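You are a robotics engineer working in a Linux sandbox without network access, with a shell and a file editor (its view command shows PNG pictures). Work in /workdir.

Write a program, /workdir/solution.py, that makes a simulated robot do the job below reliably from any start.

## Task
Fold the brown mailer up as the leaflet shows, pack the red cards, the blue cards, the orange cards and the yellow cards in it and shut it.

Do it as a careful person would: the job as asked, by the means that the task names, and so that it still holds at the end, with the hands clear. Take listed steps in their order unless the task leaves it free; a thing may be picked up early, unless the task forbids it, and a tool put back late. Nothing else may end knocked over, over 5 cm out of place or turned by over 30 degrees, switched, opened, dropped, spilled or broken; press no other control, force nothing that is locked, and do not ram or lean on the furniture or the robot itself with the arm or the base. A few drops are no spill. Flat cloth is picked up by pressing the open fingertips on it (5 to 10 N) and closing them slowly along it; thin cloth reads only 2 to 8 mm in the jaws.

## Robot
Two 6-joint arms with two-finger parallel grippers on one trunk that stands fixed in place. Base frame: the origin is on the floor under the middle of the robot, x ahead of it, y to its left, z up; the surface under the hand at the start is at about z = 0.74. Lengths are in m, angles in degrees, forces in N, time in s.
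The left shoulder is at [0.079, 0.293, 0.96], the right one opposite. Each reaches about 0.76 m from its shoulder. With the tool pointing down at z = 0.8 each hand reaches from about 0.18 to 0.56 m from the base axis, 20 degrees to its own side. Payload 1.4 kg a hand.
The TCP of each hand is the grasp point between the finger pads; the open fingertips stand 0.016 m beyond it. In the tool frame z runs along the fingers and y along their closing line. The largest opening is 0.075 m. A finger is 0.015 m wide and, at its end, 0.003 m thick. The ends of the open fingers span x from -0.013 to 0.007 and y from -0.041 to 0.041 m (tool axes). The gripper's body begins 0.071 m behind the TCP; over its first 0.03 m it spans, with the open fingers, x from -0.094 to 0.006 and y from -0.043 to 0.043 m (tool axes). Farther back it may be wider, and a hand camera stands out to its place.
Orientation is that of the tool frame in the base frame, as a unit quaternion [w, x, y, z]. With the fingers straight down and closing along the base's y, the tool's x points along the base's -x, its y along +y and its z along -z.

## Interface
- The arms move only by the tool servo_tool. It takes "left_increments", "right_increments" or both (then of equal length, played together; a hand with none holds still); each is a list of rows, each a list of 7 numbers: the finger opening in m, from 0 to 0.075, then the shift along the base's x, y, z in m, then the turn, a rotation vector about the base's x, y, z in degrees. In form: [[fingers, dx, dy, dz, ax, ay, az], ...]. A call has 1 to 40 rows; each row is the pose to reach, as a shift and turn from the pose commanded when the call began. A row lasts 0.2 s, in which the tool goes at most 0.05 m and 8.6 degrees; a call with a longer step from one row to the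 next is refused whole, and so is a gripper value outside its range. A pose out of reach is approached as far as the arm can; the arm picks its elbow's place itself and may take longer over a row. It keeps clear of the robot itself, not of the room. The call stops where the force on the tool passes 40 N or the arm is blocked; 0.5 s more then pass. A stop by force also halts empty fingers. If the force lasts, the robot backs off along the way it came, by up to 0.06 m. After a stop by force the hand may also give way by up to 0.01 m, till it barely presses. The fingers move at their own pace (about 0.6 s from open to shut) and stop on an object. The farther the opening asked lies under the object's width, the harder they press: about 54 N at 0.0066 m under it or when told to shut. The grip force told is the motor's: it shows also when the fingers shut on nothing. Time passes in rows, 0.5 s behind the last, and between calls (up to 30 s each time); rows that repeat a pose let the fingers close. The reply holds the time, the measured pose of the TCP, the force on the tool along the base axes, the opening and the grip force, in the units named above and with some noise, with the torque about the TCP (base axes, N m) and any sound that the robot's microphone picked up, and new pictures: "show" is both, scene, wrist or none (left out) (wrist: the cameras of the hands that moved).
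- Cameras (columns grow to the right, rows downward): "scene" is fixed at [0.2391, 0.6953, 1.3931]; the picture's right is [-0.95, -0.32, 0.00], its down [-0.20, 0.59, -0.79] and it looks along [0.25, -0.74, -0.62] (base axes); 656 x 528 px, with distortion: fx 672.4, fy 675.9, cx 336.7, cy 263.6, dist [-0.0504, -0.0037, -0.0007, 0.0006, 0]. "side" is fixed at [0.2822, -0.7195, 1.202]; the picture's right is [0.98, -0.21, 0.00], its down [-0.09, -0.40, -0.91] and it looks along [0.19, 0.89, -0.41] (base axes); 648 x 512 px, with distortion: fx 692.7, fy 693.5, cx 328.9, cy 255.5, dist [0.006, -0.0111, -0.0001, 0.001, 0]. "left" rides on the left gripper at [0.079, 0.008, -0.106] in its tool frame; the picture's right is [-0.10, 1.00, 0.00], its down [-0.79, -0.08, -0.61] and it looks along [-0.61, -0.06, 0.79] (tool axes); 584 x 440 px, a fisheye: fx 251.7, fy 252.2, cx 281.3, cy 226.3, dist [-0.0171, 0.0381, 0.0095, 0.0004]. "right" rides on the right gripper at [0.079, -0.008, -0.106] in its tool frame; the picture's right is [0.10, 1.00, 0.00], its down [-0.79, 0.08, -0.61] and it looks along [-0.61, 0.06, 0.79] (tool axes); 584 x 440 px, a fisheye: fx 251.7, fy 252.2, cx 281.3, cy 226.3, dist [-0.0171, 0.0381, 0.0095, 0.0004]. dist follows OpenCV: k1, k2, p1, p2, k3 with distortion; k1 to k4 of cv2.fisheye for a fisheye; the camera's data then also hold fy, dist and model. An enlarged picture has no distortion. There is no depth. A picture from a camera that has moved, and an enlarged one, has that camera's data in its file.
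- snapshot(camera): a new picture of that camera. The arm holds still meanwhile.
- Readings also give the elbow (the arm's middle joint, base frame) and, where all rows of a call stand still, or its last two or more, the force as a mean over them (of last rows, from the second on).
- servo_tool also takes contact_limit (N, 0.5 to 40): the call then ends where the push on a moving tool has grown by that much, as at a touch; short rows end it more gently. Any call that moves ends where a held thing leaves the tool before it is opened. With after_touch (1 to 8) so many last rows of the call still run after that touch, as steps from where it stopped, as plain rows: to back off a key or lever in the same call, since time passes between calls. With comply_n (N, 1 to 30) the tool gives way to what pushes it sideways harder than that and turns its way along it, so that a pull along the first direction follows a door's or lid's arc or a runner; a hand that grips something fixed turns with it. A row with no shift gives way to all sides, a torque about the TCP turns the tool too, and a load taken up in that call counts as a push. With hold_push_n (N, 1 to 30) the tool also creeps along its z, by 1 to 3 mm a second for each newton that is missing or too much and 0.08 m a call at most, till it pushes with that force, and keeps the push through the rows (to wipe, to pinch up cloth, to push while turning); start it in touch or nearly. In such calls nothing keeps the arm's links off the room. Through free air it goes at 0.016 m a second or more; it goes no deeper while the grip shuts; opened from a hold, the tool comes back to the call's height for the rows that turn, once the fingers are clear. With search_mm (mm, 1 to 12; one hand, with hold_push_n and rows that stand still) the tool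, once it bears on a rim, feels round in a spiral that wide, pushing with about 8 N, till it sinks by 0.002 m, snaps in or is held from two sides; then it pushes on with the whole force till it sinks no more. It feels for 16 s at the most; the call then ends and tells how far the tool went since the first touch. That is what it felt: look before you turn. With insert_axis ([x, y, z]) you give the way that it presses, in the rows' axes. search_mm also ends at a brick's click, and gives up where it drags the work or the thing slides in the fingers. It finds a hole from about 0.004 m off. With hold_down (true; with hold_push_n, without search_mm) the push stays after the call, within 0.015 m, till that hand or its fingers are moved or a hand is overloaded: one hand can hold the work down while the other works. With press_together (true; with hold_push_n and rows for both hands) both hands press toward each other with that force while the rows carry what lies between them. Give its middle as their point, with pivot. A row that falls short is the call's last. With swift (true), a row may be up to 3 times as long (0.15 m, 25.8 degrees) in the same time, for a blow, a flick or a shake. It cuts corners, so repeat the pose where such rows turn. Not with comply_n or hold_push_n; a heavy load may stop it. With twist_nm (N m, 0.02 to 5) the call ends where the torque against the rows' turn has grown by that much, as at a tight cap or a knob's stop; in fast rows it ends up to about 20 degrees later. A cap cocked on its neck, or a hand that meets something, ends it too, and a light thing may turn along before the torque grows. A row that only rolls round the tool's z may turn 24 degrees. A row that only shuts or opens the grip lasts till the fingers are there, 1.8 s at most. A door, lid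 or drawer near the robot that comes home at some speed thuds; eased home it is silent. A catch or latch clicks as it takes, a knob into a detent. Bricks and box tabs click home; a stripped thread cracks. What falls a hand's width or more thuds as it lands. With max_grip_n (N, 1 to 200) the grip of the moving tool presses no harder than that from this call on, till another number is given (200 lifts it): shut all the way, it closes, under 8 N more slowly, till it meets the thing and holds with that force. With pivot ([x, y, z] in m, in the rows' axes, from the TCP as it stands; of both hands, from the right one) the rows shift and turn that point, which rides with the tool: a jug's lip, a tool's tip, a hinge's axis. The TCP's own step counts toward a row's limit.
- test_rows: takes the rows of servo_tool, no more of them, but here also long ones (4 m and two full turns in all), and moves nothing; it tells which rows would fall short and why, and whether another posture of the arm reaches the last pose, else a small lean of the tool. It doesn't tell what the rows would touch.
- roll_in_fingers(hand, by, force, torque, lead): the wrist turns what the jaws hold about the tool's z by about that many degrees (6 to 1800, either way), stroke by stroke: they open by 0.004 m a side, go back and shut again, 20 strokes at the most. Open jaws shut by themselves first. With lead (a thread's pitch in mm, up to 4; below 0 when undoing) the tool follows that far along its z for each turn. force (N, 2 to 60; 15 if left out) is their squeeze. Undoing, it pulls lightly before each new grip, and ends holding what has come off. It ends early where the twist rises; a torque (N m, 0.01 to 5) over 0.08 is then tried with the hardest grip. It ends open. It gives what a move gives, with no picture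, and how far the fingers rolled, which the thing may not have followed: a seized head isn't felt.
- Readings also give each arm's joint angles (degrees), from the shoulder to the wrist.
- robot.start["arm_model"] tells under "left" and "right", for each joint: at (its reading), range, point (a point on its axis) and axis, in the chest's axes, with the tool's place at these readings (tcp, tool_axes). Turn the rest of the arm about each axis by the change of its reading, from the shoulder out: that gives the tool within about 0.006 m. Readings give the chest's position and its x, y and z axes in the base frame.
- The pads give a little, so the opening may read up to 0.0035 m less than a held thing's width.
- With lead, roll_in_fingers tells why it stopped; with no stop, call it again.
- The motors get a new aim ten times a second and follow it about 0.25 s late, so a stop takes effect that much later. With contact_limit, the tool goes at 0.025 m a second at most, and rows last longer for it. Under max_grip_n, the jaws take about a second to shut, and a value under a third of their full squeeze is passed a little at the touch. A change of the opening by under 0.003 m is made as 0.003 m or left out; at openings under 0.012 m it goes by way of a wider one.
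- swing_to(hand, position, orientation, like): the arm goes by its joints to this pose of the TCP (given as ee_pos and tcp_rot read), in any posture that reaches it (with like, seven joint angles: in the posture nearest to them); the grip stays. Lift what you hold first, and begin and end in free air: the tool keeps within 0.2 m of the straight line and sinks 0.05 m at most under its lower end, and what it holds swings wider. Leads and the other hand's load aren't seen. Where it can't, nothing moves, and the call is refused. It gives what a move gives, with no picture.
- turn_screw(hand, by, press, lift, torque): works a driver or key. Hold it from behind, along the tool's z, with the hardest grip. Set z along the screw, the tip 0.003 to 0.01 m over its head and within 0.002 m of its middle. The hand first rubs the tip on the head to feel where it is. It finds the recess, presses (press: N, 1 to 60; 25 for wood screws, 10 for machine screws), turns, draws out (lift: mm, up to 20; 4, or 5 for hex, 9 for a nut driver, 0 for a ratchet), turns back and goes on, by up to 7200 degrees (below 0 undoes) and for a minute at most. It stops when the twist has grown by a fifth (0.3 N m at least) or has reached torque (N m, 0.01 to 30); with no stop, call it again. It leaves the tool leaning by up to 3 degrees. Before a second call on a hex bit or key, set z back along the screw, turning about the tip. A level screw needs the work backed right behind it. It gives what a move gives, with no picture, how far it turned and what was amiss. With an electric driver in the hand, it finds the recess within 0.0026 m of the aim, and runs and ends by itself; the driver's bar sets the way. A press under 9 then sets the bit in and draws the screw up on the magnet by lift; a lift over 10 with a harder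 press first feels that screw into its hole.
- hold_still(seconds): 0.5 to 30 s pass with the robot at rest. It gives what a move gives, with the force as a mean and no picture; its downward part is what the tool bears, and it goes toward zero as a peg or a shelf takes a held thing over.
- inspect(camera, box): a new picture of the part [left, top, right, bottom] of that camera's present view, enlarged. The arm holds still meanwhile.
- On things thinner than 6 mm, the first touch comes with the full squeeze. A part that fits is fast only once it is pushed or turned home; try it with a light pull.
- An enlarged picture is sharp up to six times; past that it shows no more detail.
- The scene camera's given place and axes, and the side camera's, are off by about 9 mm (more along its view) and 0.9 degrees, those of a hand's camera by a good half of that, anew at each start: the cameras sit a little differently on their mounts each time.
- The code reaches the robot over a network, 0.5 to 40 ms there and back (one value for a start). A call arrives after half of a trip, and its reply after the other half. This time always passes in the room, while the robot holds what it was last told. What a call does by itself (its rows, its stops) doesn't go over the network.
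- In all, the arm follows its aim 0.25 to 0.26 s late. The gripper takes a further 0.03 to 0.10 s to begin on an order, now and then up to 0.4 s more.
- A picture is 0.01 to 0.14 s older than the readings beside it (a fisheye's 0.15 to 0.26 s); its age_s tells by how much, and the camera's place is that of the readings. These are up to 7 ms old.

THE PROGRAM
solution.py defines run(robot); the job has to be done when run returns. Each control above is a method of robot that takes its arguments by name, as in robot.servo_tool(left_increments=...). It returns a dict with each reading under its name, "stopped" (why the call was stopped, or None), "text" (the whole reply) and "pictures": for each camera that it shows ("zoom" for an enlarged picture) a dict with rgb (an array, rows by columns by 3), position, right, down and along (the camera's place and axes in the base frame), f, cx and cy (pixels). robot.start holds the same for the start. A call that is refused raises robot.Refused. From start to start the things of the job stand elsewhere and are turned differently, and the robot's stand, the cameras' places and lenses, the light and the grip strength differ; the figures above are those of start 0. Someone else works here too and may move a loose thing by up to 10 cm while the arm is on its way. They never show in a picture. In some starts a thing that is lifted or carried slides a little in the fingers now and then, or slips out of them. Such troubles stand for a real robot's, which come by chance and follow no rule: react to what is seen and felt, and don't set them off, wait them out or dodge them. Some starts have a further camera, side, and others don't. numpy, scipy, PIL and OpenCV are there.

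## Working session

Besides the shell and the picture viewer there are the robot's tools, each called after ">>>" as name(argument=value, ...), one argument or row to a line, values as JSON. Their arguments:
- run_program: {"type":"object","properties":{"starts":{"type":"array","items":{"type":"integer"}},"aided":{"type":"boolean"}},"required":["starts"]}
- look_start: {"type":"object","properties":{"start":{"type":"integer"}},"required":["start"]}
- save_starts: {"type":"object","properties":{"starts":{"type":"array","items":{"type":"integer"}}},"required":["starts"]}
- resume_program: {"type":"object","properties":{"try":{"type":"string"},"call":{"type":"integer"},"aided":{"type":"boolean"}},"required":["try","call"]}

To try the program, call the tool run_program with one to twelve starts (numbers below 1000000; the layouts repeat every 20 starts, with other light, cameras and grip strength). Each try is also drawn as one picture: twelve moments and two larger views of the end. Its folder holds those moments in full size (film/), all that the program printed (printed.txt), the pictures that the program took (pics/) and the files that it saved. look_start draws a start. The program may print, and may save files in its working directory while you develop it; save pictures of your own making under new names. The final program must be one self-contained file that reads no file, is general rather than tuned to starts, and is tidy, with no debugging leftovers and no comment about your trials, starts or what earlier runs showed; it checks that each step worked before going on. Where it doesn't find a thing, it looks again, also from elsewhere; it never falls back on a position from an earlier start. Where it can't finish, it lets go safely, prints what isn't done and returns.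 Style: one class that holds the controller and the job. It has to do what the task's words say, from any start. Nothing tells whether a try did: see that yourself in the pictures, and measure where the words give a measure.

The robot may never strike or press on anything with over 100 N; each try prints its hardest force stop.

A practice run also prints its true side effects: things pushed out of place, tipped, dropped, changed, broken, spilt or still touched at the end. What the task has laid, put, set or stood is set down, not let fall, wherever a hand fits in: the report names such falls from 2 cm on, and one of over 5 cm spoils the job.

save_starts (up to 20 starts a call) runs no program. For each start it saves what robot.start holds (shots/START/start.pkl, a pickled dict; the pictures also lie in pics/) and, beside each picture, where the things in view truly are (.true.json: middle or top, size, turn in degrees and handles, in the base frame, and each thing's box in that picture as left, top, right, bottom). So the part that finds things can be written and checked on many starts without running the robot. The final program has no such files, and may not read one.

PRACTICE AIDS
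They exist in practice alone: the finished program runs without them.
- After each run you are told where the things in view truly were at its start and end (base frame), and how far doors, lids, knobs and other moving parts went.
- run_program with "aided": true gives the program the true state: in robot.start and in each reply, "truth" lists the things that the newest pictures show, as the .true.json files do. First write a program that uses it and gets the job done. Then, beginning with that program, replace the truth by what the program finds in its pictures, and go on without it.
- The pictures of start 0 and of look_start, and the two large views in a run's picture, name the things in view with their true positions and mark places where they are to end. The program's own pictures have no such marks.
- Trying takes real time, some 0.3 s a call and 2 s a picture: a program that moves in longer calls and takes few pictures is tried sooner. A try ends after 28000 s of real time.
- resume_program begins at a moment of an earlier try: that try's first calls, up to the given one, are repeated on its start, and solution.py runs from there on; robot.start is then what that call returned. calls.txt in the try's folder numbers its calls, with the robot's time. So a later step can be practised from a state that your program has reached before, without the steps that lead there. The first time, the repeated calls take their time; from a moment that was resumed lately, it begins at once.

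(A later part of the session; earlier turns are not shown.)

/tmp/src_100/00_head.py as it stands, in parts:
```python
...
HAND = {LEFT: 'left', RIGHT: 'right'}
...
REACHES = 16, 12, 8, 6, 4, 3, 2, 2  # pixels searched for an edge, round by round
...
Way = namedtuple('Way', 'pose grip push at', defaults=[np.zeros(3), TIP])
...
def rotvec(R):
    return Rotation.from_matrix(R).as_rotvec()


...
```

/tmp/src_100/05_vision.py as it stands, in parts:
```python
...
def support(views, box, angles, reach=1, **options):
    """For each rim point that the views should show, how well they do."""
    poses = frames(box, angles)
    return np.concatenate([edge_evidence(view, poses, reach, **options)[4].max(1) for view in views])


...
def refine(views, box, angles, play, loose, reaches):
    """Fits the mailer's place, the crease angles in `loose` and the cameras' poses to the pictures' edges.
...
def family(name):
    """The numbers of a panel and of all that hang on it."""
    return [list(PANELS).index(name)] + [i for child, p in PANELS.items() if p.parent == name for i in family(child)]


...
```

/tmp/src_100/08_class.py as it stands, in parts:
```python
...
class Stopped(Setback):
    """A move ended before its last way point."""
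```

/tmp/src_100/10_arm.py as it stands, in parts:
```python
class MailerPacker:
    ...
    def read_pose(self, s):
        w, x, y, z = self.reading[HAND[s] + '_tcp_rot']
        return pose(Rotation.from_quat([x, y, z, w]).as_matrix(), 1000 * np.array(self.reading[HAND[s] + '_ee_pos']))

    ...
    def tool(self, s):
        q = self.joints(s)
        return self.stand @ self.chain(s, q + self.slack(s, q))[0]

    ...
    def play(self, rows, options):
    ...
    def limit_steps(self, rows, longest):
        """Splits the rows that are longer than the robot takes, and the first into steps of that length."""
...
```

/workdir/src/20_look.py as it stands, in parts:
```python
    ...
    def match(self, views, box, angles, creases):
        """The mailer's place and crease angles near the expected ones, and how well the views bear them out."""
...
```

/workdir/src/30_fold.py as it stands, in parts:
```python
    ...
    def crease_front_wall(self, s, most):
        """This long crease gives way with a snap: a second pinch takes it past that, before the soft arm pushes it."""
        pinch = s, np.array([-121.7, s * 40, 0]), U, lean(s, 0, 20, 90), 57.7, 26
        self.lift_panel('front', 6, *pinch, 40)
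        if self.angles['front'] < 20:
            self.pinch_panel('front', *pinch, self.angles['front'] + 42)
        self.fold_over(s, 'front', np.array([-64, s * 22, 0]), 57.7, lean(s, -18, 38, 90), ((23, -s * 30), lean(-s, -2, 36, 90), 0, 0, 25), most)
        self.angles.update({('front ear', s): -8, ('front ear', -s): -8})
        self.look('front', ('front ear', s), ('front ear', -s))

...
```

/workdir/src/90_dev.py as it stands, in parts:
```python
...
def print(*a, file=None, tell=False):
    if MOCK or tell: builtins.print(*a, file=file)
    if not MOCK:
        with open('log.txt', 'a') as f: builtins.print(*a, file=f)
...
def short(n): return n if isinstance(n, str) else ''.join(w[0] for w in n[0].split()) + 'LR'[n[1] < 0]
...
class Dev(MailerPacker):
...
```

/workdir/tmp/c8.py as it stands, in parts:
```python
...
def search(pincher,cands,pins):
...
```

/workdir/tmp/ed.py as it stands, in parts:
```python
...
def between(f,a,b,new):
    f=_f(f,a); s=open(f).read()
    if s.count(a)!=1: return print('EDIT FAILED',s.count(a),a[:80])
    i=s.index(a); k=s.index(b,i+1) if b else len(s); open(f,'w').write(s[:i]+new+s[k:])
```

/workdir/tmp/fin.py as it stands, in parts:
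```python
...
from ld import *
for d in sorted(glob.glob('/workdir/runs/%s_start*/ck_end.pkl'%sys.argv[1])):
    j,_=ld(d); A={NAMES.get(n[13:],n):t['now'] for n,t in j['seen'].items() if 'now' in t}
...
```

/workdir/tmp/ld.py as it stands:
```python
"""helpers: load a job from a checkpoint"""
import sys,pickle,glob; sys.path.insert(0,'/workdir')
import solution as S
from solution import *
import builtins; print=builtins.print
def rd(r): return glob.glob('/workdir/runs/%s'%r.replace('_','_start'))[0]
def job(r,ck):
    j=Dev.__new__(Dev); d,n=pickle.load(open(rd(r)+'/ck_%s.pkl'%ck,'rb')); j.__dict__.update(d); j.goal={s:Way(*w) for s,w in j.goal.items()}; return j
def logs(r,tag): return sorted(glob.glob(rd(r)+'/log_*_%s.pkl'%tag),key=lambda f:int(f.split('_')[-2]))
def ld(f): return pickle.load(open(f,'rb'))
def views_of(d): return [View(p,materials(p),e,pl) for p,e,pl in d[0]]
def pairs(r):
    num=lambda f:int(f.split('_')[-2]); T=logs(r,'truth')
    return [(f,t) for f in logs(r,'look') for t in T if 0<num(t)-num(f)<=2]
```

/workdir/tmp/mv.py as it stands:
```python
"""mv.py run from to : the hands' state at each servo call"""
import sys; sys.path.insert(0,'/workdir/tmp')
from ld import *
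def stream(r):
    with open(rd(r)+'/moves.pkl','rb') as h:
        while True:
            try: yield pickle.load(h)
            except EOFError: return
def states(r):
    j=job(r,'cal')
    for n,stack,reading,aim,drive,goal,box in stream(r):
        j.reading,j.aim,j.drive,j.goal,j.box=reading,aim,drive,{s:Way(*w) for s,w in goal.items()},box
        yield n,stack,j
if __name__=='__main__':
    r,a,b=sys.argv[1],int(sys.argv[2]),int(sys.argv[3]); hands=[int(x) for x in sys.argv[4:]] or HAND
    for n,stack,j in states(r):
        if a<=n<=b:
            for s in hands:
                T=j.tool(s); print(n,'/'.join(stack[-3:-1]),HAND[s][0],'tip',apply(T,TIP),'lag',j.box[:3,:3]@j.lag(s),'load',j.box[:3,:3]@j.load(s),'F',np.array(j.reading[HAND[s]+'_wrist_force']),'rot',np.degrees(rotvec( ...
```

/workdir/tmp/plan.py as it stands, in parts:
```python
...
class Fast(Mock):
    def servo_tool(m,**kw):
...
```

View /workdir/tmp/m1.png

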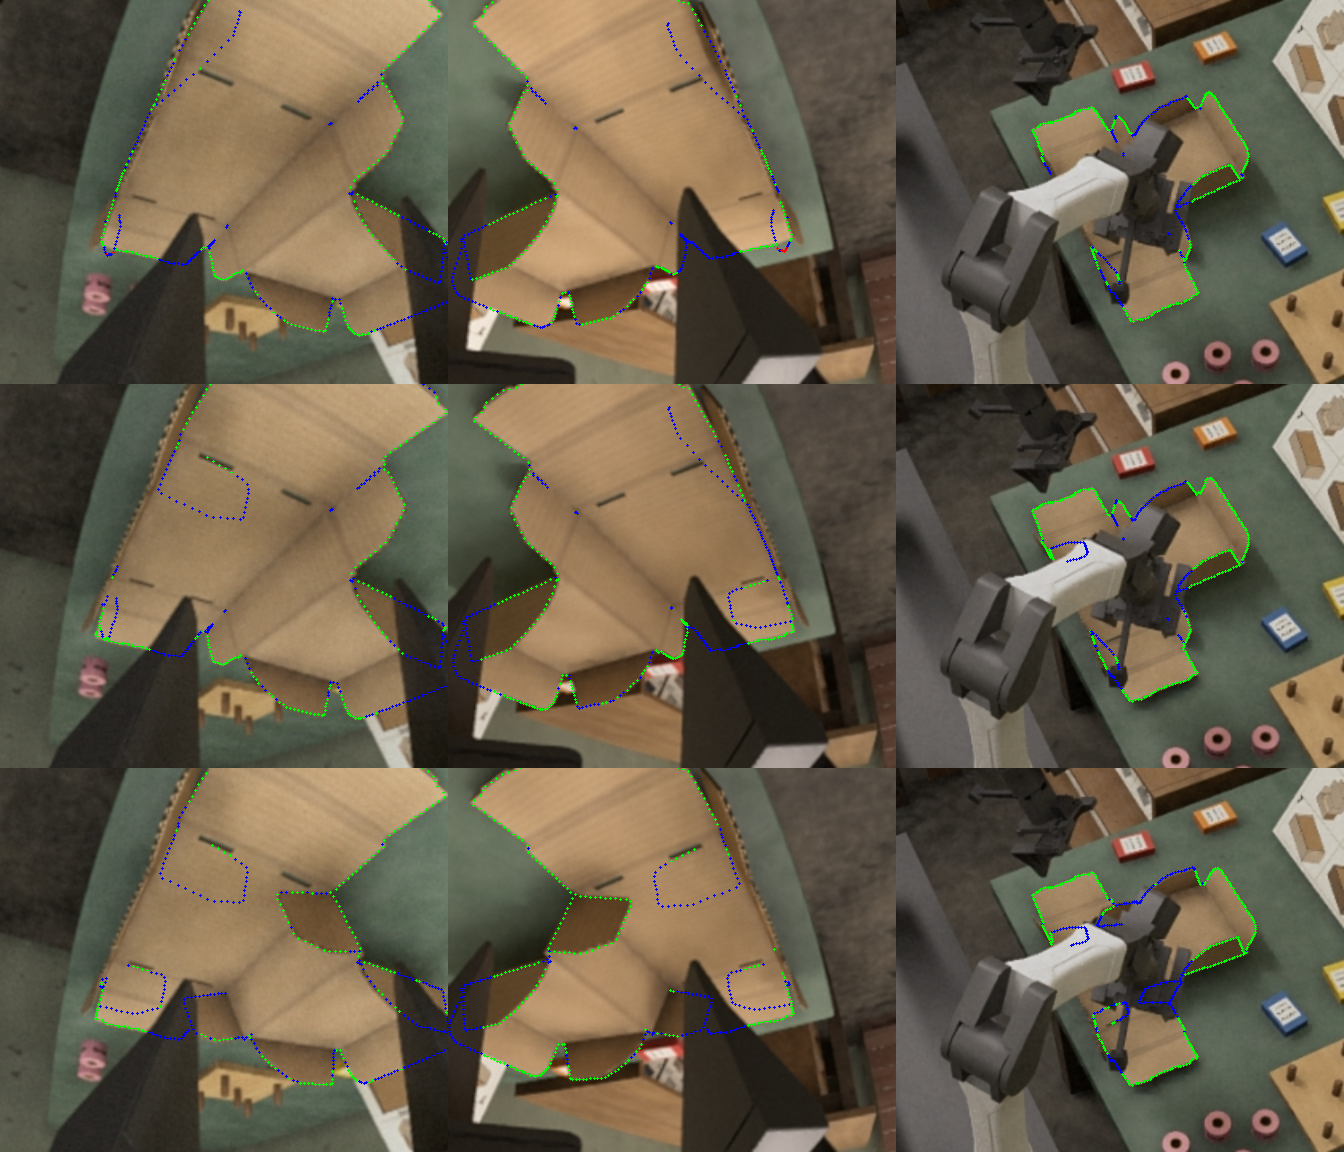

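```bash
cd /workdir && nproc && cat > tmp/ears.py <<'E'
import sys,glob; sys.path.insert(0,'/workdir/tmp')
from ld import *
from multiprocessing import Pool
def one(a):
    r,f,t=a
    d=ld(f); names=[n for n in d[3] if n[0]=='front ear']
    if not names or len(d[3])>3: return []
    tb,ta,fresh=ld(t)[:3]; vs=views_of(d); j=Dev.__new__(Dev); j.locked={}
    fit=j.match(vs,d[1],d[2],d[3]); out=[]
    _,_,vs=refine(vs,fit.box,fit.angles,(.01,)*3,{},REACHES[4:])
    for n in names:
        row=[]
        for a in (fit.angles[n],ta.get(n,0)):
            e=support(vs,fit.box,{**fit.angles,n:a},n and 2,panels=family(n)); row+=['%4.0f n%3d sum%6.1f frac %.2f'%(a,len(e),e.sum(),(e>.2).mean() if len(e) else 0)]
        out.append(('ear ' if d[3][0]==n else 'wall',r,f[-12:-9],short(n),'prior %3.0f'%d[2][n],*row,'front %.0f/%.0f'%(fit.angles['front'],ta['front']), 'fresh'*(n in fresh)))
    return out
if __name__=='__main__':
    R=[d.split('/')[-1].replace('start','') for k in sys.argv[1:] for d in sorted(glob.glob('/workdir/runs/%s_start*'%k))]
    A=[(r,f,t) for r in R for f,t in pairs(r)]
    with Pool(8) as p: L=sum(p.map(one,A),[])
    for l in sorted(L): print(*l)
E
OMP_NUM_THREADS=1 python3 tmp/ears.py 097 098 100 > /tmp/ears.txt; grep "^ear" /tmp/ears.txt | sort -k12 -n | awk '{print}' | head -80 | cut -c1-130
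```

```text
2
ear  100_97 784 feL prior  96   -6 n 57 sum   9.8 frac 0.44   -6 n 57 sum   9.9 frac 0.44 front 58/55 fresh
ear  100_97 415 feL prior  94   96 n112 sum  -1.3 frac 0.22   -8 n 31 sum   7.5 frac 0.58 front 85/85 fresh
ear  098_52 469 feR prior  93   99 n114 sum  -0.2 frac 0.25   78 n114 sum  28.3 frac 0.56 front 79/114 fresh
ear  100_97 851 feL prior 103   55 n102 sum  -3.6 frac 0.26   97 n102 sum  26.3 frac 0.50 front 58/88 fresh
ear  100_97 885 feL prior 106   66 n102 sum  -0.2 frac 0.30   97 n102 sum  28.7 frac 0.54 front 59/60 fresh
ear  098_52 383 feL prior  94  101 n117 sum   2.6 frac 0.32   79 n117 sum  32.3 frac 0.56 front 85/110 fresh
ear  100_97 475 feR prior  93   92 n111 sum   3.0 frac 0.34   -8 n 17 sum   0.8 frac 0.47 front 85/85 fresh
ear  097_45 456 feR prior  95   94 n112 sum  21.4 frac 0.40   93 n112 sum  21.5 frac 0.40 front 78/78 fresh
ear  100_72 458 feR prior  93   90 n112 sum  22.0 frac 0.41   89 n112 sum  22.5 frac 0.41 front 77/77 fresh
ear  100_53 487 feR prior  94   91 n102 sum  18.3 frac 0.43   90 n102 sum  18.4 frac 0.42 front 78/78 fresh
ear  097_41 498 feR prior  93   94 n118 sum  22.8 frac 0.45   92 n118 sum  22.3 frac 0.47 front 81/81 fresh
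ear  097_39 389 feL prior  94   88 n112 sum  28.1 frac 0.46   87 n112 sum  28.0 frac 0.46 front 82/82 fresh
ear  097_44 498 feR prior  94   91 n101 sum  24.4 frac 0.48   90 n101 sum  24.3 frac 0.45 front 79/79 fresh
ear  098_48 469 feR prior  95   92 n103 sum  22.9 frac 0.50   91 n103 sum  23.1 frac 0.50 front 80/80 fresh
ear  098_57 469 feR prior  95   92 n118 sum  27.6 frac 0.51   91 n118 sum  27.6 frac 0.51 front 80/80 fresh
ear  100_97 817 feL prior  97   97 n102 sum  26.4 frac 0.51   97 n102 sum  26.2 frac 0.51 front 59/88 fresh
ear  098_42 480 feR prior  93   92 n115 sum  27.4 frac 0.52   91 n115 sum  28.6 frac 0.55 front 76/76 fresh
ear  097_43 455 feR prior  93   92 n103 sum  20.3 frac 0.53   90 n103 sum  20.7 frac 0.55 front 79/79 fresh
ear  098_50 431 feL prior  95   88 n104 sum  22.7 frac 0.53   84 n104 sum  22.1 frac 0.52 front 80/80 fresh
ear  098_46 439 feL prior  93   89 n110 sum  25.3 frac 0.54   85 n110 sum  25.2 frac 0.54 front 82/82 fresh
ear  100_77 572 feR prior  98   96 n112 sum  26.4 frac 0.54   95 n112 sum  26.6 frac 0.56 front 78/78 fresh
ear  097_44 438 feL prior  96   93 n121 sum  32.8 frac 0.55   90 n121 sum  33.2 frac 0.55 front 81/81 fresh
ear  097_38 463 feR prior  95   92 n116 sum  31.2 frac 0.57   91 n116 sum  31.4 frac 0.57 front 81/81 fresh
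ear  098_61 433 feL prior  97   90 n109 sum  27.3 frac 0.57   86 n109 sum  25.1 frac 0.54 front 86/86 fresh
ear  098_61 502 feR prior  95   92 n101 sum  28.9 frac 0.57   91 n101 sum  29.0 frac 0.55 front 80/80 fresh
ear  100_49 560 feR prior  97   95 n110 sum  27.7 frac 0.57   94 n110 sum  27.8 frac 0.58 front 81/81 fresh
ear  100_60 570 feR prior  99   97 n102 sum  24.8 frac 0.57   95 n102 sum  24.4 frac 0.55 front 78/78 fresh
ear  100_78 657 feR prior  95   91 n113 sum  34.0 frac 0.59   90 n113 sum  34.2 frac 0.58 front 75/75 fresh
ear  100_49 496 feL prior  98   94 n121 sum  32.9 frac 0.60   93 n121 sum  32.8 frac 0.60 front 79/79 fresh
ear  100_56 504 feR prior 100   95 n114 sum  38.2 frac 0.60   93 n114 sum  38.1 frac 0.59 front 78/78 fresh
ear  100_60 542 feR prior  81   81 n110 sum  30.6 frac 0.60   80 n110 sum  30.8 frac 0.59 front 82/82 fresh
ear  100_71 506 feR prior  95   93 n110 sum  35.0 frac 0.61   92 n110 sum  35.7 frac 0.60 front 80/80 fresh
ear  097_39 458 feR prior  93   91 n112 sum  35.4 frac 0.63   90 n112 sum  35.6 frac 0.63 front 79/79 fresh
ear  098_54 501 feR prior  95   95 n114 sum  35.5 frac 0.63   92 n114 sum  34.8 frac 0.63 front 81/81 fresh
ear  097_34 435 feR prior  95   93 n110 sum  33.6 frac 0.64   92 n110 sum  33.8 frac 0.63 front 82/82 fresh
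ear  097_40 531 feR prior  93   89 n110 sum  33.1 frac 0.65   89 n110 sum  32.7 frac 0.67 front 82/82 fresh
ear  098_55 415 feL prior  93   91 n112 sum  31.7 frac 0.65   88 n112 sum  30.6 frac 0.62 front 78/78 fresh
ear  097_34 370 feL prior  94   91 n121 sum  34.1 frac 0.66   88 n121 sum  34.6 frac 0.64 front 82/82 fresh
ear  100_79 421 feL prior  93   87 n117 sum  37.1 frac 0.66   87 n117 sum  37.1 frac 0.66 front 84/84 fresh
ear  097_47 372 feL prior  93   87 n107 sum  33.6 frac 0.67   86 n107 sum  33.6 frac 0.67 front 84/84 fresh
ear  097_47 434 feR prior  94   91 n114 sum  38.4 frac 0.67   89 n114 sum  37.5 frac 0.63 front 82/82 fresh
ear  098_59 525 feR prior  95   91 n121 sum  42.8 frac 0.67   90 n121 sum  43.2 frac 0.69 front 81/81 fresh
ear  097_43 393 feL prior  94   90 n113 sum  34.9 frac 0.68   87 n113 sum  34.5 frac 0.67 front 79/79 fresh
ear  098_46 499 feR prior 100   96 n116 sum  37.4 frac 0.68   95 n117 sum  37.9 frac 0.68 front 79/79 fresh
ear  098_51 419 feL prior  94   84 n111 sum  38.8 frac 0.68   84 n111 sum  38.7 frac 0.68 front 79/79 fresh
ear  098_51 508 feR prior  93   91 n118 sum  34.3 frac 0.68   91 n118 sum  34.5 frac 0.69 front 78/78 fresh
ear  100_67 497 feR prior  96   95 n113 sum  32.5 frac 0.68   92 n113 sum  32.4 frac 0.68 front 79/79 fresh
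ear  100_79 484 feR prior  95   92 n121 sum  42.7 frac 0.69   90 n121 sum  42.8 frac 0.70 front 82/82 fresh
ear  098_55 477 feR prior  95   90 n103 sum  34.3 frac 0.70   90 n103 sum  34.3 frac 0.70 front 78/78 fresh
ear  100_56 438 feL prior  95   93 n113 sum  39.7 frac 0.70   93 n113 sum  40.2 frac 0.71 front 79/79 fresh
ear  098_57 405 feL prior  97   90 n118 sum  42.3 frac 0.71   89 n118 sum  42.4 frac 0.71 front 81/81 fresh
ear  098_51 444 feL prior 100   96 n113 sum  47.0 frac 0.73   96 n113 sum  47.2 frac 0.77 front 75/75 fresh
ear  097_40 462 feL prior  97   91 n118 sum  39.7 frac 0.74   90 n118 sum  38.4 frac 0.70 front 84/84 fresh
ear  097_41 399 feL prior  96   86 n107 sum  37.8 frac 0.75   86 n107 sum  37.9 frac 0.73 front 84/84 fresh
ear  100_72 396 feL prior  94   88 n106 sum  38.1 frac 0.76   87 n106 sum  38.3 frac 0.75 front 77/77 fresh
ear  097_41 425 feL prior  97   92 n102 sum  39.2 frac 0.77   92 n102 sum  39.2 frac 0.77 front 78/78 fresh
ear  098_42 417 feL prior  95   90 n102 sum  40.6 frac 0.78   88 n102 sum  40.8 frac 0.79 front 76/76 fresh
ear  100_60 462 feL prior  97   94 n112 sum  36.0 frac 0.78   92 n112 sum  35.6 frac 0.78 front 80/80 fresh
ear  100_67 412 feL prior  95   87 n103 sum  33.4 frac 0.78   88 n103 sum  33.9 frac 0.77 front 81/81 fresh
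ear  100_74 512 feR prior  93   92 n113 sum  48.3 frac 0.78   90 n113 sum  48.4 frac 0.79 front 80/80 fresh
ear  097_38 401 feL prior  93   87 n112 sum  44.7 frac 0.79   87 n112 sum  44.7 frac 0.79 front 82/82 fresh
ear  098_50 496 feR prior  93   89 n112 sum  44.8 frac 0.79   87 n112 sum  45.0 frac 0.79 front 78/78 fresh
ear  100_74 445 feL prior  93   89 n105 sum  42.5 frac 0.79   89 n105 sum  42.5 frac 0.80 front 80/80 fresh
ear  100_77 508 feL prior  94   88 n112 sum  44.3 frac 0.79   88 n112 sum  44.1 frac 0.77 front 79/79 fresh
ear  098_54 430 feL prior  94   86 n102 sum  40.4 frac 0.81   86 n102 sum  40.3 frac 0.82 front 80/80 fresh
ear  100_53 419 feL prior  95   95 n113 sum  41.6 frac 0.81   92 n113 sum  42.5 frac 0.84 front 78/78 fresh
ear  098_48 406 feL prior  95   89 n118 sum  46.5 frac 0.82   88 n118 sum  45.9 frac 0.82 front 83/83 fresh
ear  100_71 442 feL prior  96   92 n121 sum  52.2 frac 0.83   90 n121 sum  52.1 frac 0.83 front 81/81 fresh
ear  097_45 378 feL prior  93   88 n111 sum  47.7 frac 0.85   88 n111 sum  47.7 frac 0.85 front 81/81 fresh
ear  100_78 593 feL prior  96   91 n104 sum  44.4 frac 0.85   90 n104 sum  44.5 frac 0.86 front 76/76 fresh
ear  098_59 459 feL prior  94   86 n110 sum  50.4 frac 0.91   86 n110 sum  50.4 frac 0.90 front 83/83 fresh
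```

```bash
cd /workdir && grep "^wall" /tmp/ears.txt | awk '{print $2,$4,$7}' | tr '\n' ';' | cut -c1-1500; echo; awk '/checkpoint side2/,0' runs/100_start74/log.txt | grep -v "^opening\|^settle" | cut -c1-260 | tail -38
```

```text
097_31 feL -1;097_31 feR -1;097_31 feL -0;097_31 feR -1;097_31 feL -0;097_31 feR -1;097_31 feL -0;097_31 feR -1;097_34 feL -17;097_34 feR -17;097_38 feL -9;097_38 feR -5;097_39 feL -2;097_39 feR -18;097_40 feL -12;097_40 feR -15;097_41 feL -18;097_41 feR -12;097_43 feL 0;097_43 feR 1;097_43 feL -4;097_43 feR -2;097_44 feL 1;097_44 feR 1;097_44 feL -2;097_44 feR -10;097_45 feL -7;097_45 feR -2;097_47 feL -11;097_47 feR 1;098_42 feL -1;098_42 feR -2;098_46 feL -2;098_46 feR 3;098_48 feL -2;098_48 feR -2;098_50 feL -2;098_50 feR 2;098_51 feL -11;098_51 feR -7;098_52 feL -2;098_52 feR 1;098_54 feL -4;098_54 feR -14;098_55 feL -5;098_55 feR -6;098_57 feL -2;098_57 feR -14;098_59 feL -9;098_59 feR -6;098_61 feL -3;098_61 feR -17;100_49 feL -8;100_49 feR -0;100_53 feL -4;100_53 feR -9;100_56 feL 16;100_56 feR -8;100_60 feL -6;100_60 feR -3;100_67 feL -7;100_67 feR -7;100_71 feL -10;100_71 feR -8;100_72 feL 3;100_72 feR 13;100_74 feL -3;100_74 feR -10;100_77 feL -9;100_77 feR -8;100_78 feL 4;100_78 feR 3;100_79 feL -11;100_79 feR -10;100_97 feL 20;100_97 feR 18;

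grasp 74 [0.4 1.  0.2]
#726 look 0.65 at [393. -12.] 5 err [ 0.7 -0.3] -0.1  {}
inside ('red', [35.0, 35.0], 0) ('blue', [40.0, -38.0], -2) ('orange', [-24.0, 41.0], -1)
plan yellow [ 657.4 -239.8] [ 453.6 -217.9] ((0, 38, 0), 3)
plan yellow [ 655.6 -239.5] [ 451.7 -218.1] ((0, 38, 0), 3)
drag yellow
#743 look 0.64 at [393. -12.] 5 err [ 0.8 -0.1] -0.1  {}
pick yellow -1 22 [0.8 0.4]
grasp 74 [0.4 0.8 1.3]
WARN misplace 3
WARN moved yellow [ 458. -221.] [364. -68.] #760
#762 look 0.63 at [393. -12.] 5 err [1. 0.] -0.0  {}
inside ('red', [35.0, 35.0], 0) ('blue', [40.0, -38.0], -1) ('orange', [-24.0, 40.0], -1) ('yellow', [-26.0, -49.0], 0)
tidy yellow
NOTE 769 ['right hand out of reach, approached as far as the arm can: row 8 (row 8: the arm would meet the other arm; short by 0.01 m and 4.0 degrees)']
NOTE 770 ['right hand out of reach, approached as far as the arm can: row 5 (row 5: the arm would meet the other arm; short by 0.009 m and 0.0 degrees)']
NOTE 771 ['right hand out of reach, approached as far as the arm can: row 1 (row 1: the arm would meet the other arm; short by 0.01 m and 2.0 degrees)']
NOTE 772 ['right hand out of reach, approached as far as the arm can: row 1 (row 1: the arm would meet the other arm; short by 0.009 m and 2.0 degrees)']
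NOTE 773 ['right hand out of reach, approached as far as the arm can: row 1 (row 1: the arm would meet the other arm; short by 0.01 m and 2.0 degrees)']
NOTE 774 ['right hand out of reach, approached as far as the arm can: row 1 (row 1: the arm would meet the other arm; short by 0.009 m and 2.0 degrees)']
NOTE 775 ['right hand out of reach, approached as far as the arm can: row 1 (row 1: the arm would meet the other arm; short by 0.009 m and 2.0 degrees)']
#783 look 0.65 at [392. -13.] 5 err [ 0.2 -1.2] -0.0  {}
inside ('red', [37.0, 38.0], 0) ('blue', [41.0, -35.0], -1) ('orange', [-23.0, 43.0], -1) ('yellow', [-25.0, -46.0], 0)
== checkpoint packed call 787
  B lid -46/0.0(41,-51) -37/0.0(64,-51) -33/0.0(68,-52) -31/0.0(68,-51) -31/0.0(69,-52) -31/0.0(69,-52) -31/0.0(69,-52) -31/0.0(69,-52) -31/0.0(69,-52) -31/0.0(69,-52) -31/0.0(69,-52) -31/0.0(69,-52) -31/0.0(69,-52) -31/0.0(69,-52) -31/0.0(69,-52) -31/0.0(69,-
#826 t1307 raised: flap 76 iL 90 off [0.4 0.7] 0.5 tilt 0
#834 look 0.70 at [396.  -9.] -22 err [ 1.2 -1. ] -0.1 lid -73 {lid}
  B lid -46/0.0(41,-51) -37/0.0(63,-53) -33/0.0(68,-53) -31/0.0(69,-53) -31/0.0(69,-53) -31/0.0(69,-53) -31/0.0(69,-53) -31/0.0(69,-53) -31/0.0(69,-53) -31/0.0(69,-53) -31/0.0(69,-53) -31/0.0(69,-53) -31/0.0(69,-53) -31/0.0(69,-53) -31/0.0(69,-53) -31/0.0(69,-
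#873 t1359 raised: iL 92 off [-0.2  1.1] 0.2 tilt 0
#881 look 0.71 at [396.  -8.] -22 err [ 0.7 -1.2] -0.4 lid -73 {lid}
  B lid -47/0.0(41,-51) -37/0.0(62,-52) -34/0.0(67,-54) -32/0.0(67,-53) -31/0.0(68,-53) -31/0.0(68,-53) -31/0.0(68,-53) -31/0.0(68,-53) -31/0.0(68,-53) -31/0.0(68,-53) -31/0.0(68,-53) -31/0.0(68,-53) -31/0.0(68,-53) -31/0.0(68,-53) -31/0.0(68,-53) -31/0.0(68,-
#920 t1410 raised:  off [-0.2  1.1] 0.2 tilt 0
#928 look 0.69 at [396.  -8.] -22 err [ 0.6 -1. ] -0.3 lid -73 {lid}
  B lid -47/0.0(41,-52) -37/0.0(63,-52) -34/0.0(68,-53) -33/0.0(69,-54) -32/0.0(68,-53) -32/0.0(68,-52) -31/0.0(68,-53) -31/0.0(68,-54) -31/0.0(68,-54) -31/0.0(68,-54) -31/0.0(68,-54) -31/0.0(68,-54) -31/0.0(68,-54) -31/0.0(68,-54) -31/0.0(68,-54) -31/0.0(68,-
#967 t1462 raised:  off [-2.1  0.4] 0.2 tilt 0
#975 look 0.71 at [393.  -8.] -22 err [ 0.4 -1.2] -0.2 lid -73 {lid}
SETBACK 975 j.close_box() the lid does not stay up
END call 975 t 1472
```

```bash
cd /workdir && python3 tmp/mv.py 100_74 765 790 -1 | cut -c1-185; python3 - <<'E'
import sys; sys.path.insert(0,'/workdir/tmp')
from mv import *
for n,stack,j in states('100_74'):
    if n in (769,770): print(j.reading['text'])
E
grep -H "short by" runs/100_*/log.txt runs/09[6-8]_*/log.txt | sed 's/runs\///; s/\/log.txt://; s/approached as far as the arm can//' | cut -c1-200; grep -H -A3 "^tidy" runs/100_*/log.txt | grep -v "^--\|settle\|NOTE" | sed 's/runs\///; s/\/log.txt//' | cut -c1-170
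```

```text
766 look_inside/park r tip [ 373.2 -176.6  890. ] lag [-0.4 -0.1 -0. ] load [-0.1  0.   0.1] F [ 0.9 -0.1  0.6] rot [-0.3  0.1 -0.1] q [ 17.   6. 116.  35.  76. -32.] op 74.6
767 tidy/hold_side r tip [ 373.2 -176.6  890.1] lag [-0.4 -0.1 -0.1] load [-0.1  0.  -0. ] F [ 0.9 -0.6 -0.4] rot [-0.3  0.1 -0.1] q [ 17.   6. 116.  35.  76. -32.] op 74.6
768 tidy/hold_side r tip [ 373.2 -176.6  890.1] lag [-0.4 -0.1 -0.1] load [-0.1  0.  -0. ] F [0.3 0.2 0.4] rot [-0.3  0.1 -0.1] q [ 17.   6. 116.  35.  76. -32.] op 74.6
769 tidy/drag r tip [371.1 -66.1 860.6] lag [  0.2   8.1 -87. ] load [  4.4  13.7 -38.7] F [-2.6 -1.3 -0.1] rot [-0.4 -0.7 -3.5] q [ 28.  31.  89.  55.  62. -62.] op 0.0
770 tidy/drag r tip [371.4 -54.1 843.7] lag [ -1.1  10.5 -80.1] load [  4.3  16.2 -39.7] F [-4.1 -2.4 -0.7] rot [ 0.6 -1.2 -2.2] q [ 30.  33.  90.  51.  61. -62.] op 0.0
771 drag/catch_up r tip [371.5 -54.3 843.9] lag [ -1.2  10.7 -80.3] load [  4.2  17.8 -39.6] F [-1.5 -0.9  0.2] rot [ 0.6 -1.2 -2.2] q [ 30.  33.  90.  51.  61. -62.] op 0.0
772 drag/catch_up r tip [371.5 -54.3 843.9] lag [ -1.2  10.7 -80.3] load [  4.1  19.4 -39.4] F [-0.8 -1.4  0.5] rot [ 0.6 -1.2 -2.2] q [ 30.  33.  90.  51.  61. -62.] op 0.0
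773 drag/catch_up r tip [371.5 -54.3 843.9] lag [ -1.2  10.7 -80.3] load [  4.   21.  -39.2] F [-1.5 -1.7  0.7] rot [ 0.6 -1.2 -2.2] q [ 30.  33.  90.  51.  61. -62.] op 0.0
774 drag/catch_up r tip [371.5 -54.3 843.9] lag [ -1.2  10.7 -80.3] load [  3.9  22.5 -39. ] F [-1.4 -0.3 -0.5] rot [ 0.6 -1.2 -2.2] q [ 30.  33.  90.  51.  61. -62.] op 0.0
775 drag/catch_up r tip [371.5 -54.3 843.9] lag [ -1.2  10.7 -80.3] load [  3.8  24.1 -38.8] F [-0.2 -0.2  0.6] rot [ 0.6 -1.2 -2.2] q [ 30.  33.  90.  51.  61. -62.] op 0.0
776 tidy/drag r tip [ 369.5 -104.6  862.4] lag [  0.8  61.  -68.8] load [  1.6  17.7 -35.6] F [ 0.2  0.5 -1.3] rot [-9.7  0.5 -5.9] q [ 27.  32.  87.  62.  69. -61.] op 0.0
777 attempt/tidy r tip [ 369.2 -104.6  862.8] lag [  1.   61.1 -69.2] load [  1.6  17.7 -35.7] F [-0.3  1.  -1.8] rot [-9.8  0.6 -5.9] q [ 27.  32.  86.  62.  69. -61.] op 0.0
778 look/park r tip [ 370.5 -238.9  958.3] lag [  2.3  62.2 -68.3] load [ 14.3  16.6 -42.1] F [1.1 0.2 1. ] rot [-5.3  6.8 -7.5] q [  9.   6.  98.  61.  79. -34.] op 74.6
784 look_inside/make_room r tip [ 370.5 -238.8  958.2] lag [  2.3  62.1 -68.2] load [ 14.3  16.6 -42.1] F [ 0.3 -0.3  0. ] rot [-5.3  6.8 -7.5] q [  9.   6.  98.  61.  79. -34.] op 74.6
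785 tidy/look_inside r tip [386.7 -16.7 932.7] lag [  4.5  59.4 -70.3] load [  5.3  12.9 -26.4] F [-7.4 -6.4 -3.2] rot [-4.2  7.5 -7.5] q [39. 42. 53. 76. 91. 14.] op 74.6
787 look_inside/park r tip [ 369.7 -238.1  956.9] lag [  2.5  60.3 -66.9] load [ 14.2  16.2 -41.4] F [0.6 0.7 0.5] rot [-5.4  6.4 -7.3] q [  9.   6.  99.  60.  80. -34.] op 74.6
788 carry_box/hold_side r tip [ 369.7 -238.   956.9] lag [  2.5  60.2 -66.9] load [ 14.2  16.2 -41.4] F [ 1.4 -0.1  0. ] rot [-5.4  6.4 -7.3] q [  9.   6.  99.  60.  80. -34.] op 74.6
789 carry_box/hold_side r tip [ 369.7 -238.   956.9] lag [  2.5  60.2 -66.9] load [ 14.2  16.2 -41.4] F [1.4 0.6 1. ] rot [-5.4  6.4 -7.3] q [  9.   6.  99.  60.  80. -34.] op 74.6
790 swing_up/carry_box r tip [ 369.7 -238.   956.9] lag [  2.5  60.2 -66.9] load [ 14.2  16.2 -41.4] F [ 1.4 -0.2  0.2] rot [-5.4  6.4 -7.3] q [  9.   6.  99.  60.  80. -34.] op 74.6
t: 1248.2
left_ee_pos: [0.3644, 0.0619, 0.8041]
left_tcp_rot: [0.234, -0.036, 0.972, -0.007]
left_wrist_force: [-0.1, 0.3, -0.2]
left_ft_torque: [-0.02, -0.03, 0.02]
left_grip_width: 0.0089
left_finger_force: 49.7
left_joint angles: [41.4, 25.4, 0.0, 116.8, 17.0, 107.7, 42.4]
left_elbow: [0.1601, 0.212, 1.198]
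right_ee_pos: [0.3912, -0.0694, 0.8774]
right_tcp_rot: [-0.115, 0.697, -0.672, -0.221]
right_wrist_force: [-2.6, -1.3, -0.1]
right_ft_torque: [-0.01, -0.04, 0.0]
right_grip_width: 0.0
right_finger_force: 36.2
right_joint angles: [28.4, 31.1, 0.0, 88.6, 55.0, 61.6, -62.3]
right_elbow: [0.1969, -0.226, 1.1862]
right hand out of reach, approached as far as the arm can: row 8 (row 8: the arm would meet the other arm; short by 0.01 m and 4.0 degrees)
right joints allow a turn about the tool's z of: [190.0, -10.0]
chest position: [-0.0001, -0.0001, 0.96]
chest axes: [[1.0, 0.0, 0.0], [0.0, 1.0, 0.0], [0.0, 0.0, 1.0]]
t: 1249.7
left_ee_pos: [0.3644, 0.0618, 0.8041]
left_tcp_rot: [0.234, -0.036, 0.972, -0.007]
left_wrist_force: [0.0, 1.2, -0.3]
left_ft_torque: [-0.02, -0.02, 0.09]
left_grip_width: 0.0089
left_finger_force: 49.8
left_joint angles: [41.4, 25.4, 0.0, 116.8, 17.0, 107.7, 42.4]
left_elbow: [0.1601, 0.212, 1.198]
right_ee_pos: [0.3914, -0.057, 0.8606]
right_tcp_rot: [-0.121, 0.705, -0.662, -0.225]
right_wrist_force: [-4.1, -2.4, -0.7]
right_ft_torque: [-0.04, -0.02, 0.01]
right_grip_width: 0.0
right_finger_force: 35.9
right_joint angles: [29.7, 33.0, 0.0, 89.7, 51.0, 61.0, -62.3]
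right_elbow: [0.2019, -0.219, 1.1808]
right hand out of reach, approached as far as the arm can: row 5 (row 5: the arm would meet the other arm; short by 0.009 m and 0.0 degrees)
right joints allow a turn about the tool's z of: [0.0, -10.0]
chest position: [-0.0001, -0.0001, 0.96]
chest axes: [[1.0, 0.0, 0.0], [0.0, 1.0, 0.0], [0.0, 0.0, 1.0]]
100_start74NOTE 769 ['right hand out of reach, : row 8 (row 8: the arm would meet the other arm; short by 0.01 m and 4.0 degrees)']
100_start74NOTE 770 ['right hand out of reach, : row 5 (row 5: the arm would meet the other arm; short by 0.009 m and 0.0 degrees)']
100_start74NOTE 771 ['right hand out of reach, : row 1 (row 1: the arm would meet the other arm; short by 0.01 m and 2.0 degrees)']
100_start74NOTE 772 ['right hand out of reach, : row 1 (row 1: the arm would meet the other arm; short by 0.009 m and 2.0 degrees)']
100_start74NOTE 773 ['right hand out of reach, : row 1 (row 1: the arm would meet the other arm; short by 0.01 m and 2.0 degrees)']
100_start74NOTE 774 ['right hand out of reach, : row 1 (row 1: the arm would meet the other arm; short by 0.009 m and 2.0 degrees)']
100_start74NOTE 775 ['right hand out of reach, : row 1 (row 1: the arm would meet the other arm; short by 0.009 m and 2.0 degrees)']
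096_start31NOTE 337 ['left hand out of reach, : row 8 (row 8: joint 4 at its end (1 is at the shoulder); short by 0.009 m and 8.0 degrees)']
096_start31NOTE 377 ['left hand out of reach, : row 4 (row 4: joint 4 at its end (1 is at the shoulder); short by 0.013 m and 7.0 degrees)']
096_start37NOTE 250 ['left hand out of reach, : row 9 (row 9: joint 4 at its end (1 is at the shoulder); short by 0.007 m and 4.0 degrees)']
100_start49:tidy orange
100_start49-#883 look 0.58 at [409.   6.] 6 err [0.9 0.6] -0.3  {}
100_start49-inside ('red', [34.0, 37.0], -1) ('blue', [33.0, -38.0], 1) ('orange', [-26.0, 35.0], -1)
100_start49-pick yellow -1 22 [ 1.9 -1. ]
100_start53:tidy orange
100_start53-#724 look 0.60 at [388.  44.] 2 err [-0.8 -0.3] -0.3  {}
100_start53-inside ('red', [32.0, 34.0], -1) ('blue', [34.0, -36.0], -1) ('orange', [-24.0, 35.0], -2)
100_start53-pick yellow -1 22 [1.  0.5]
100_start60:tidy orange
100_start60-#802 look 0.60 at [390.  41.] -0 err [-0.5 -0.2] -0.4  {}
100_start60-inside ('red', [35.0, 36.0], 0) ('blue', [32.0, -35.0], -1) ('orange', [-25.0, 36.0], -2)
100_start60-pick yellow -1 22 [-0.8  0.6]
100_start67:tidy orange
100_start67-#728 look 0.58 at [411. -25.] 4 err [1.4 0.2] -0.2  {}
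100_start67-inside ('red', [37.0, 40.0], -1) ('blue', [37.0, -38.0], 1) ('orange', [-26.0, 34.0], 0)
100_start67-pick yellow -1 22 [-2.3  0.7]
100_start72:tidy orange
100_start72-#753 look 0.39 at [395.  68.] 3 err [-0.1 -1.8] 0.1  {}
100_start72-inside ('red', [33.0, 40.0], 0) ('blue', [35.0, -32.0], 0) ('orange', [-25.0, 32.0], 1)
100_start72-plan yellow [ 660.2 -169.9] [ 457.6 -138.2] ((0, 38, 0), 3)
100_start74:tidy yellow
100_start78:tidy red
100_start78-#851 look 0.50 at [423. -49.] 2 err [ 0.7 -0.1] -0.1  {}
100_start78-inside ('red', [33.0, 42.0], -1)
100_start79:tidy yellow
100_start79-#775 look 0.56 at [404.  34.] 3 err [-0.6 -1.2] -0.2  {}
100_start79-inside ('red', [36.0, 37.0], 1) ('blue', [36.0, -36.0], 0) ('orange', [-25.0, 36.0], 0) ('yellow', [-25.0, -39.0], 1)
```

```bash
cd /workdir && grep -rh "out of reach" runs/*/log.txt runs/*/printed.txt 2>/dev/null | sed 's/approached as far as the arm can//; s/NOTE [0-9]* //' | sort | uniq -c | sort -rn | cut -c1-260 | head -50; python3 tmp/mv.py 096_31 336 339 1 | cut -c1-170;  python3 tmp/mv.py 096_37 249 253 1 | cut -c1-170
```

```text
      3 ['right hand out of reach, : row 1 (row 1: the arm would meet the other arm; short by 0.009 m and 2.0 degrees)']
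      3 ['left hand out of reach, : row 1 (row 1: joint 4 at its end (1 is at the shoulder); short by 0.01 m and 0.0 degrees)']
      2 ['right hand out of reach, : row 1 (row 1: the arm would meet the other arm; short by 0.01 m and 2.0 degrees)']
      2 ['left hand out of reach, : row 1 (row 1: the arm would meet the other arm; short by 0.011 m and 1.0 degrees)']
      2 ['left hand out of reach, : row 1 (row 1: the arm would meet the other arm; short by 0.009 m and 1.0 degrees)']
      2 ['left hand out of reach, : row 1 (row 1: the arm would meet the other arm; short by 0.007 m and 2.0 degrees)']
      2 ['left hand out of reach, : row 1 (row 1: the arm would meet the other arm; short by 0.006 m and 2.0 degrees)']
      2 ['left hand out of reach, : row 1 (row 1: the arm would meet the other arm; short by 0.005 m and 3.0 degrees)']
      2 ['left hand out of reach, : row 1 (row 1: joint 4 at its end (1 is at the shoulder); short by 0.007 m and 3.0 degrees)']
      2 ['left hand out of reach, : row 1 (row 1: joint 4 at its end (1 is at the shoulder); short by 0.006 m and 2.0 degrees)']
      2 ["left hand out of reach, : row 1 (row 1: the arm would meet the robot's body; short by 0.006 m and 0.0 degrees)"]
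      2 STOPPED a pose is out of reach
      2 NOTE ['right hand out of reach, : row 3 (row 3: joint 6 at its end (1 is at the shoulder); short by 0.005 m and 1.0 degrees)']
      2 NOTE ['right hand out of reach, : row 1 (row 1: joint 6 at its end (1 is at the shoulder); short by 0.026 m and 2.0 degrees)']
      2 NOTE ['right hand out of reach, : row 1 (row 1: joint 6 at its end (1 is at the shoulder); short by 0.024 m and 2.0 degrees)']
      2 NOTE ['right hand out of reach, : row 1 (row 1: joint 6 at its end (1 is at the shoulder); short by 0.023 m and 2.0 degrees)']
      2 NOTE ['right hand out of reach, : row 1 (row 1: joint 6 at its end (1 is at the shoulder); short by 0.022 m and 2.0 degrees)']
      1 ['right hand out of reach, : row 8 (row 8: the arm would meet the other arm; short by 0.01 m and 4.0 degrees)']
      1 ['right hand out of reach, : row 5 (row 5: the arm would meet the other arm; short by 0.009 m and 0.0 degrees)']
      1 ['right hand out of reach, : row 3 (row 3: joint 4 at its end (1 is at the shoulder); short by 0.008 m and 0.0 degrees)']
      1 ['right hand out of reach, : row 24 (row 24: the arm would meet the other arm; short by 0.011 m and 0.0 degrees)']
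      1 ['right hand out of reach, : row 2 (row 2: the arm would meet the other arm; short by 0.023 m and 3.0 degrees)']
      1 ['right hand out of reach, : row 2 (row 2: joint 4 at its end (1 is at the shoulder); short by 0.014 m and 0.0 degrees)']
      1 ['right hand out of reach, : row 14 (row 14: joint 4 at its end (1 is at the shoulder); short by 0.011 m and 1.0 degrees)']
      1 ['right hand out of reach, : row 11 (row 11: joint 4 at its end (1 is at the shoulder); short by 0.012 m and 4.0 degrees)']
      1 ['right hand out of reach, : row 11 (row 11: joint 4 at its end (1 is at the shoulder); short by 0.009 m and 3.0 degrees)']
      1 ['right hand out of reach, : row 11 (row 11: joint 4 at its end (1 is at the shoulder); short by 0.004 m and 1.0 degrees)']
      1 ['right hand out of reach, : row 1 (row 1: the arm would meet the other arm; short by 0.022 m and 4.0 degrees)']
      1 ['right hand out of reach, : row 1 (row 1: the arm would meet the other arm; short by 0.009 m and 0.0 degrees)']
      1 ['right hand out of reach, : row 1 (row 1: the arm would meet the other arm; short by 0.004 m and 0.0 degrees)']
      1 ['right hand out of reach, : row 1 (row 1: joint 4 at its end (1 is at the shoulder); short by 0.009 m and 0.0 degrees)']
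      1 ['right hand out of reach, : row 1 (row 1: joint 4 at its end (1 is at the shoulder); short by 0.006 m and 1.0 degrees)']
      1 ['right hand out of reach, : row 1 (row 1: joint 3 at its end (1 is at the shoulder); short by 0.012 m and 1.0 degrees)']
      1 ['left hand out of reach, : row 9 (row 9: joint 4 at its end (1 is at the shoulder); short by 0.013 m and 0.0 degrees)']
      1 ['left hand out of reach, : row 9 (row 9: joint 4 at its end (1 is at the shoulder); short by 0.007 m and 4.0 degrees)']
      1 ['left hand out of reach, : row 8 (row 8: the arm would meet the other arm; short by 0.01 m and 2.0 degrees)', 'right hand out of reach, approached as far as the arm can: row 8 (row 8: the arm would meet the other arm; short by 0.012 m and 2.0 degrees)
      1 ['left hand out of reach, : row 8 (row 8: joint 4 at its end (1 is at the shoulder); short by 0.009 m and 8.0 degrees)']
      1 ['left hand out of reach, : row 7 (row 7: joint 4 at its end (1 is at the shoulder); short by 0.018 m and 5.0 degrees)']
      1 ['left hand out of reach, : row 7 (row 7: joint 4 at its end (1 is at the shoulder); short by 0.006 m and 2.0 degrees)']
      1 ['left hand out of reach, : row 4 (row 4: the arm would meet the other arm; short by 0.018 m and 4.0 degrees)']
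      1 ['left hand out of reach, : row 4 (row 4: joint 4 at its end (1 is at the shoulder); short by 0.013 m and 7.0 degrees)']
      1 ['left hand out of reach, : row 3 (row 3: the arm would meet the other arm; short by 0.033 m and 6.0 degrees)']
      1 ['left hand out of reach, : row 2 (row 2: the arm would meet the other arm; short by 0.006 m and 0.0 degrees)']
      1 ['left hand out of reach, : row 2 (row 2: the arm would meet the other arm; short by 0.003 m and 5.0 degrees)']
      1 ['left hand out of reach, : row 2 (row 2: the arm would meet the other arm; short by 0.003 m and 0.0 degrees)']
      1 ['left hand out of reach, : row 2 (row 2: joint 4 at its end (1 is at the shoulder); short by 0.024 m and 1.0 degrees)']
      1 ['left hand out of reach, : row 2 (row 2: joint 4 at its end (1 is at the shoulder); short by 0.023 m and 5.0 degrees)']
      1 ['left hand out of reach, : row 2 (row 2: joint 4 at its end (1 is at the shoulder); short by 0.021 m and 4.0 degrees)']
      1 ['left hand out of reach, : row 2 (row 2: joint 4 at its end (1 is at the shoulder); short by 0.019 m and 0.0 degrees)']
      1 ['left hand out of reach, : row 2 (row 2: joint 4 at its end (1 is at the shoulder); short by 0.005 m and 3.0 degrees)']Traceback (most recent call last):
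  File "/workdir/tmp/mv.py", line 16, in <module>
    for n,stack,j in states(r):
                     ~~~~~~^^^
  File "/workdir/tmp/mv.py", line 11, in states
    for n,stack,reading,aim,drive,goal,box in stream(r):
                                              ~~~~~~^^^
  File "/workdir/tmp/mv.py", line 5, in stream
    with open(rd(r)+'/moves.pkl','rb') as h:
         ~~~~^^^^^^^^^^^^^^^^^^^^^^^^^
FileNotFoundError: [Errno 2] No such file or directory: '/workdir/runs/096_start31/moves.pkl'
Traceback (most recent call last):
  File "/workdir/tmp/mv.py", line 16, in <module>
    for n,stack,j in states(r):
                     ~~~~~~^^^
  File "/workdir/tmp/mv.py", line 11, in states
    for n,stack,reading,aim,drive,goal,box in stream(r):
                                              ~~~~~~^^^
  File "/workdir/tmp/mv.py", line 5, in stream
    with open(rd(r)+'/moves.pkl','rb') as h:
         ~~~~^^^^^^^^^^^^^^^^^^^^^^^^^
FileNotFoundError: [Errno 2] No such file or directory: '/workdir/runs/096_start37/moves.pkl'
```

```bash
cd /workdir && python3 - <<'E'
import sys; sys.path.insert(0,'tmp')
from ed import *
between('A','    def play(self, rows, options):','    def limit_steps(','''    def play(self, rows, options):
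        """Sends the rows. Where a call ends early for a slip or for a row just out of reach, goes on from there."""
        early, breaks = None, 0
        while any(rows.values()):
            rows = self.limit_steps(rows, 8 if early and early['slip'] else 45)
            increments = {HAND[s] + '_increments': [self.increment(s, *row) for row in path[:40]] for s, path in rows.items()}
            self.reading = self.robot.servo_tool(**increments, **options)
            text, stopped, count = self.reading['text'], self.reading['stopped'], max(map(len, rows.values()))
            self.heard += re.findall('click', text)
            early = re.search(r'row (?P<row>\\d+).*((?P<slip>left the tool)|short by (?P<short>[\\d.]+))', text)
            done, breaks = int(early['row']) if early else min(40, count), breaks + bool(early)
            if stopped:
                rows = {s: rows.get(s, [(self.aim[s], self.goal[s].grip)] * count) for s in HAND}
            for s, path in rows.items():
                self.aim[s] = self.read_pose(s) if stopped or HAND[s] + ' hand out of reach' in text else path[done - 1][0]
            if (breaks > 8 or float(early['short'] or 0) > 0.025) if early else stopped:
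                self.goal.update({s: Way(self.tool(s), self.goal[s].grip) for s in rows})
                raise Stopped(stopped or 'a pose is out of reach')
            rows = {s: path[max(0, done - bool(stopped)):] for s, path in rows.items()}

    def increment(self, s, aim, grip):
        shift, angles = aim[:3, 3] - self.aim[s][:3, 3], rotvec(aim[:3, :3] @ self.aim[s][:3, :3].T)
        return np.r_[np.clip(grip, 0, 75) / 1000, shift / 1000, np.degrees(angles)].tolist()

''')
E
cat tmp/ed.py; grep -n "def limit_steps" -B8 src/10_arm.py | head -30; cat tmp/mockall.sh; wc mock*.py tmp/mock*.py
```

```text
import glob
def _f(f,a):
    f='/workdir/src/%s.py'%{'F':'30_fold','A':'10_arm','P':'25_pack','L':'20_look','D':'90_dev','V':'05_vision','H':'00_head','C':'08_class'}.get(f,f)
    return ([g for g in [f]+sorted(glob.glob('/workdir/src/*.py')) if a in open(g).read()]+[f])[0]
def sub(f,a,b,n=1):
    f=_f(f,a); s=open(f).read()
    if s.count(a)==0 or n and s.count(a)>1: return print('EDIT FAILED',s.count(a),a[:80])
    open(f,'w').write(s.replace(a,b))
def between(f,a,b,new):
    f=_f(f,a); s=open(f).read()
    if s.count(a)!=1: return print('EDIT FAILED',s.count(a),a[:80])
    i=s.index(a); k=s.index(b,i+1) if b else len(s); open(f,'w').write(s[:i]+new+s[k:])
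178-                self.goal.update({s: Way(self.tool(s), self.goal[s].grip) for s in rows})
179-                raise Stopped(stopped or 'a pose is out of reach')
180-            rows = {s: path[max(0, done - bool(stopped)):] for s, path in rows.items()}
181-
182-    def increment(self, s, aim, grip):
183-        shift, angles = aim[:3, 3] - self.aim[s][:3, 3], rotvec(aim[:3, :3] @ self.aim[s][:3, :3].T)
184-        return np.r_[np.clip(grip, 0, 75) / 1000, shift / 1000, np.degrees(angles)].tolist()
185-
186:    def limit_steps(self, rows, longest):
cd /workdir; export OMP_NUM_THREADS=1
python3 dev/mock2.py ${1:-0,1,2,3,4,5,6,7,8,9} -v > tmp/a.txt 2>&1 & python3 dev/mock2.py ${2:-10,11,12,13,14,15,16,17,18,19} -v > tmp/b.txt 2>&1; wait
python3 - <<'P'
import re,collections
T=open('/workdir/tmp/a.txt').read()+open('/workdir/tmp/b.txt').read(); G=collections.defaultdict(dict); story=[]
for l in T.split('\n'):
    if l.startswith('!!'):
        m=re.match(r"!! (\d+) call \d+ (\[.*?\]) (\{.*)",l); w=[x for x in eval(m[2]) if not x.startswith(('insist','attempt','<','crease:','bend'))]
        for k,v in eval(m[3]).items():
            key=(' '.join(w[-2:]),k,str(v[1][1:])[:44] if 'card' not in k else ''); G[key][m[1]]=min(v[0],G[key].get(m[1],99))
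    elif re.match(r'\d+$',l): story.append('\n'+l+':')
    elif l.startswith(('shift','drag')): story.append(l[0]+l.split()[1][0])
    elif l.startswith(('SETBACK','CRASH','left','Trace','  File')) or 'Error' in l: story.append('<'+l[:150]+'>')
print(' '.join(story).replace('\n','| '))
for k,v in sorted(G.items()):
    if 'park' not in k[0] or 'ik' not in k[1]: print(*k,' '.join('%s:%d'%x for x in v.items()) if len(v)<7 else '%d layouts, min %d'%(len(v),min(v.values())))
P
0 0 0 totalwc: 'mock*.py': No such file or directory
wc: 'tmp/mock*.py': No such file or directory
```

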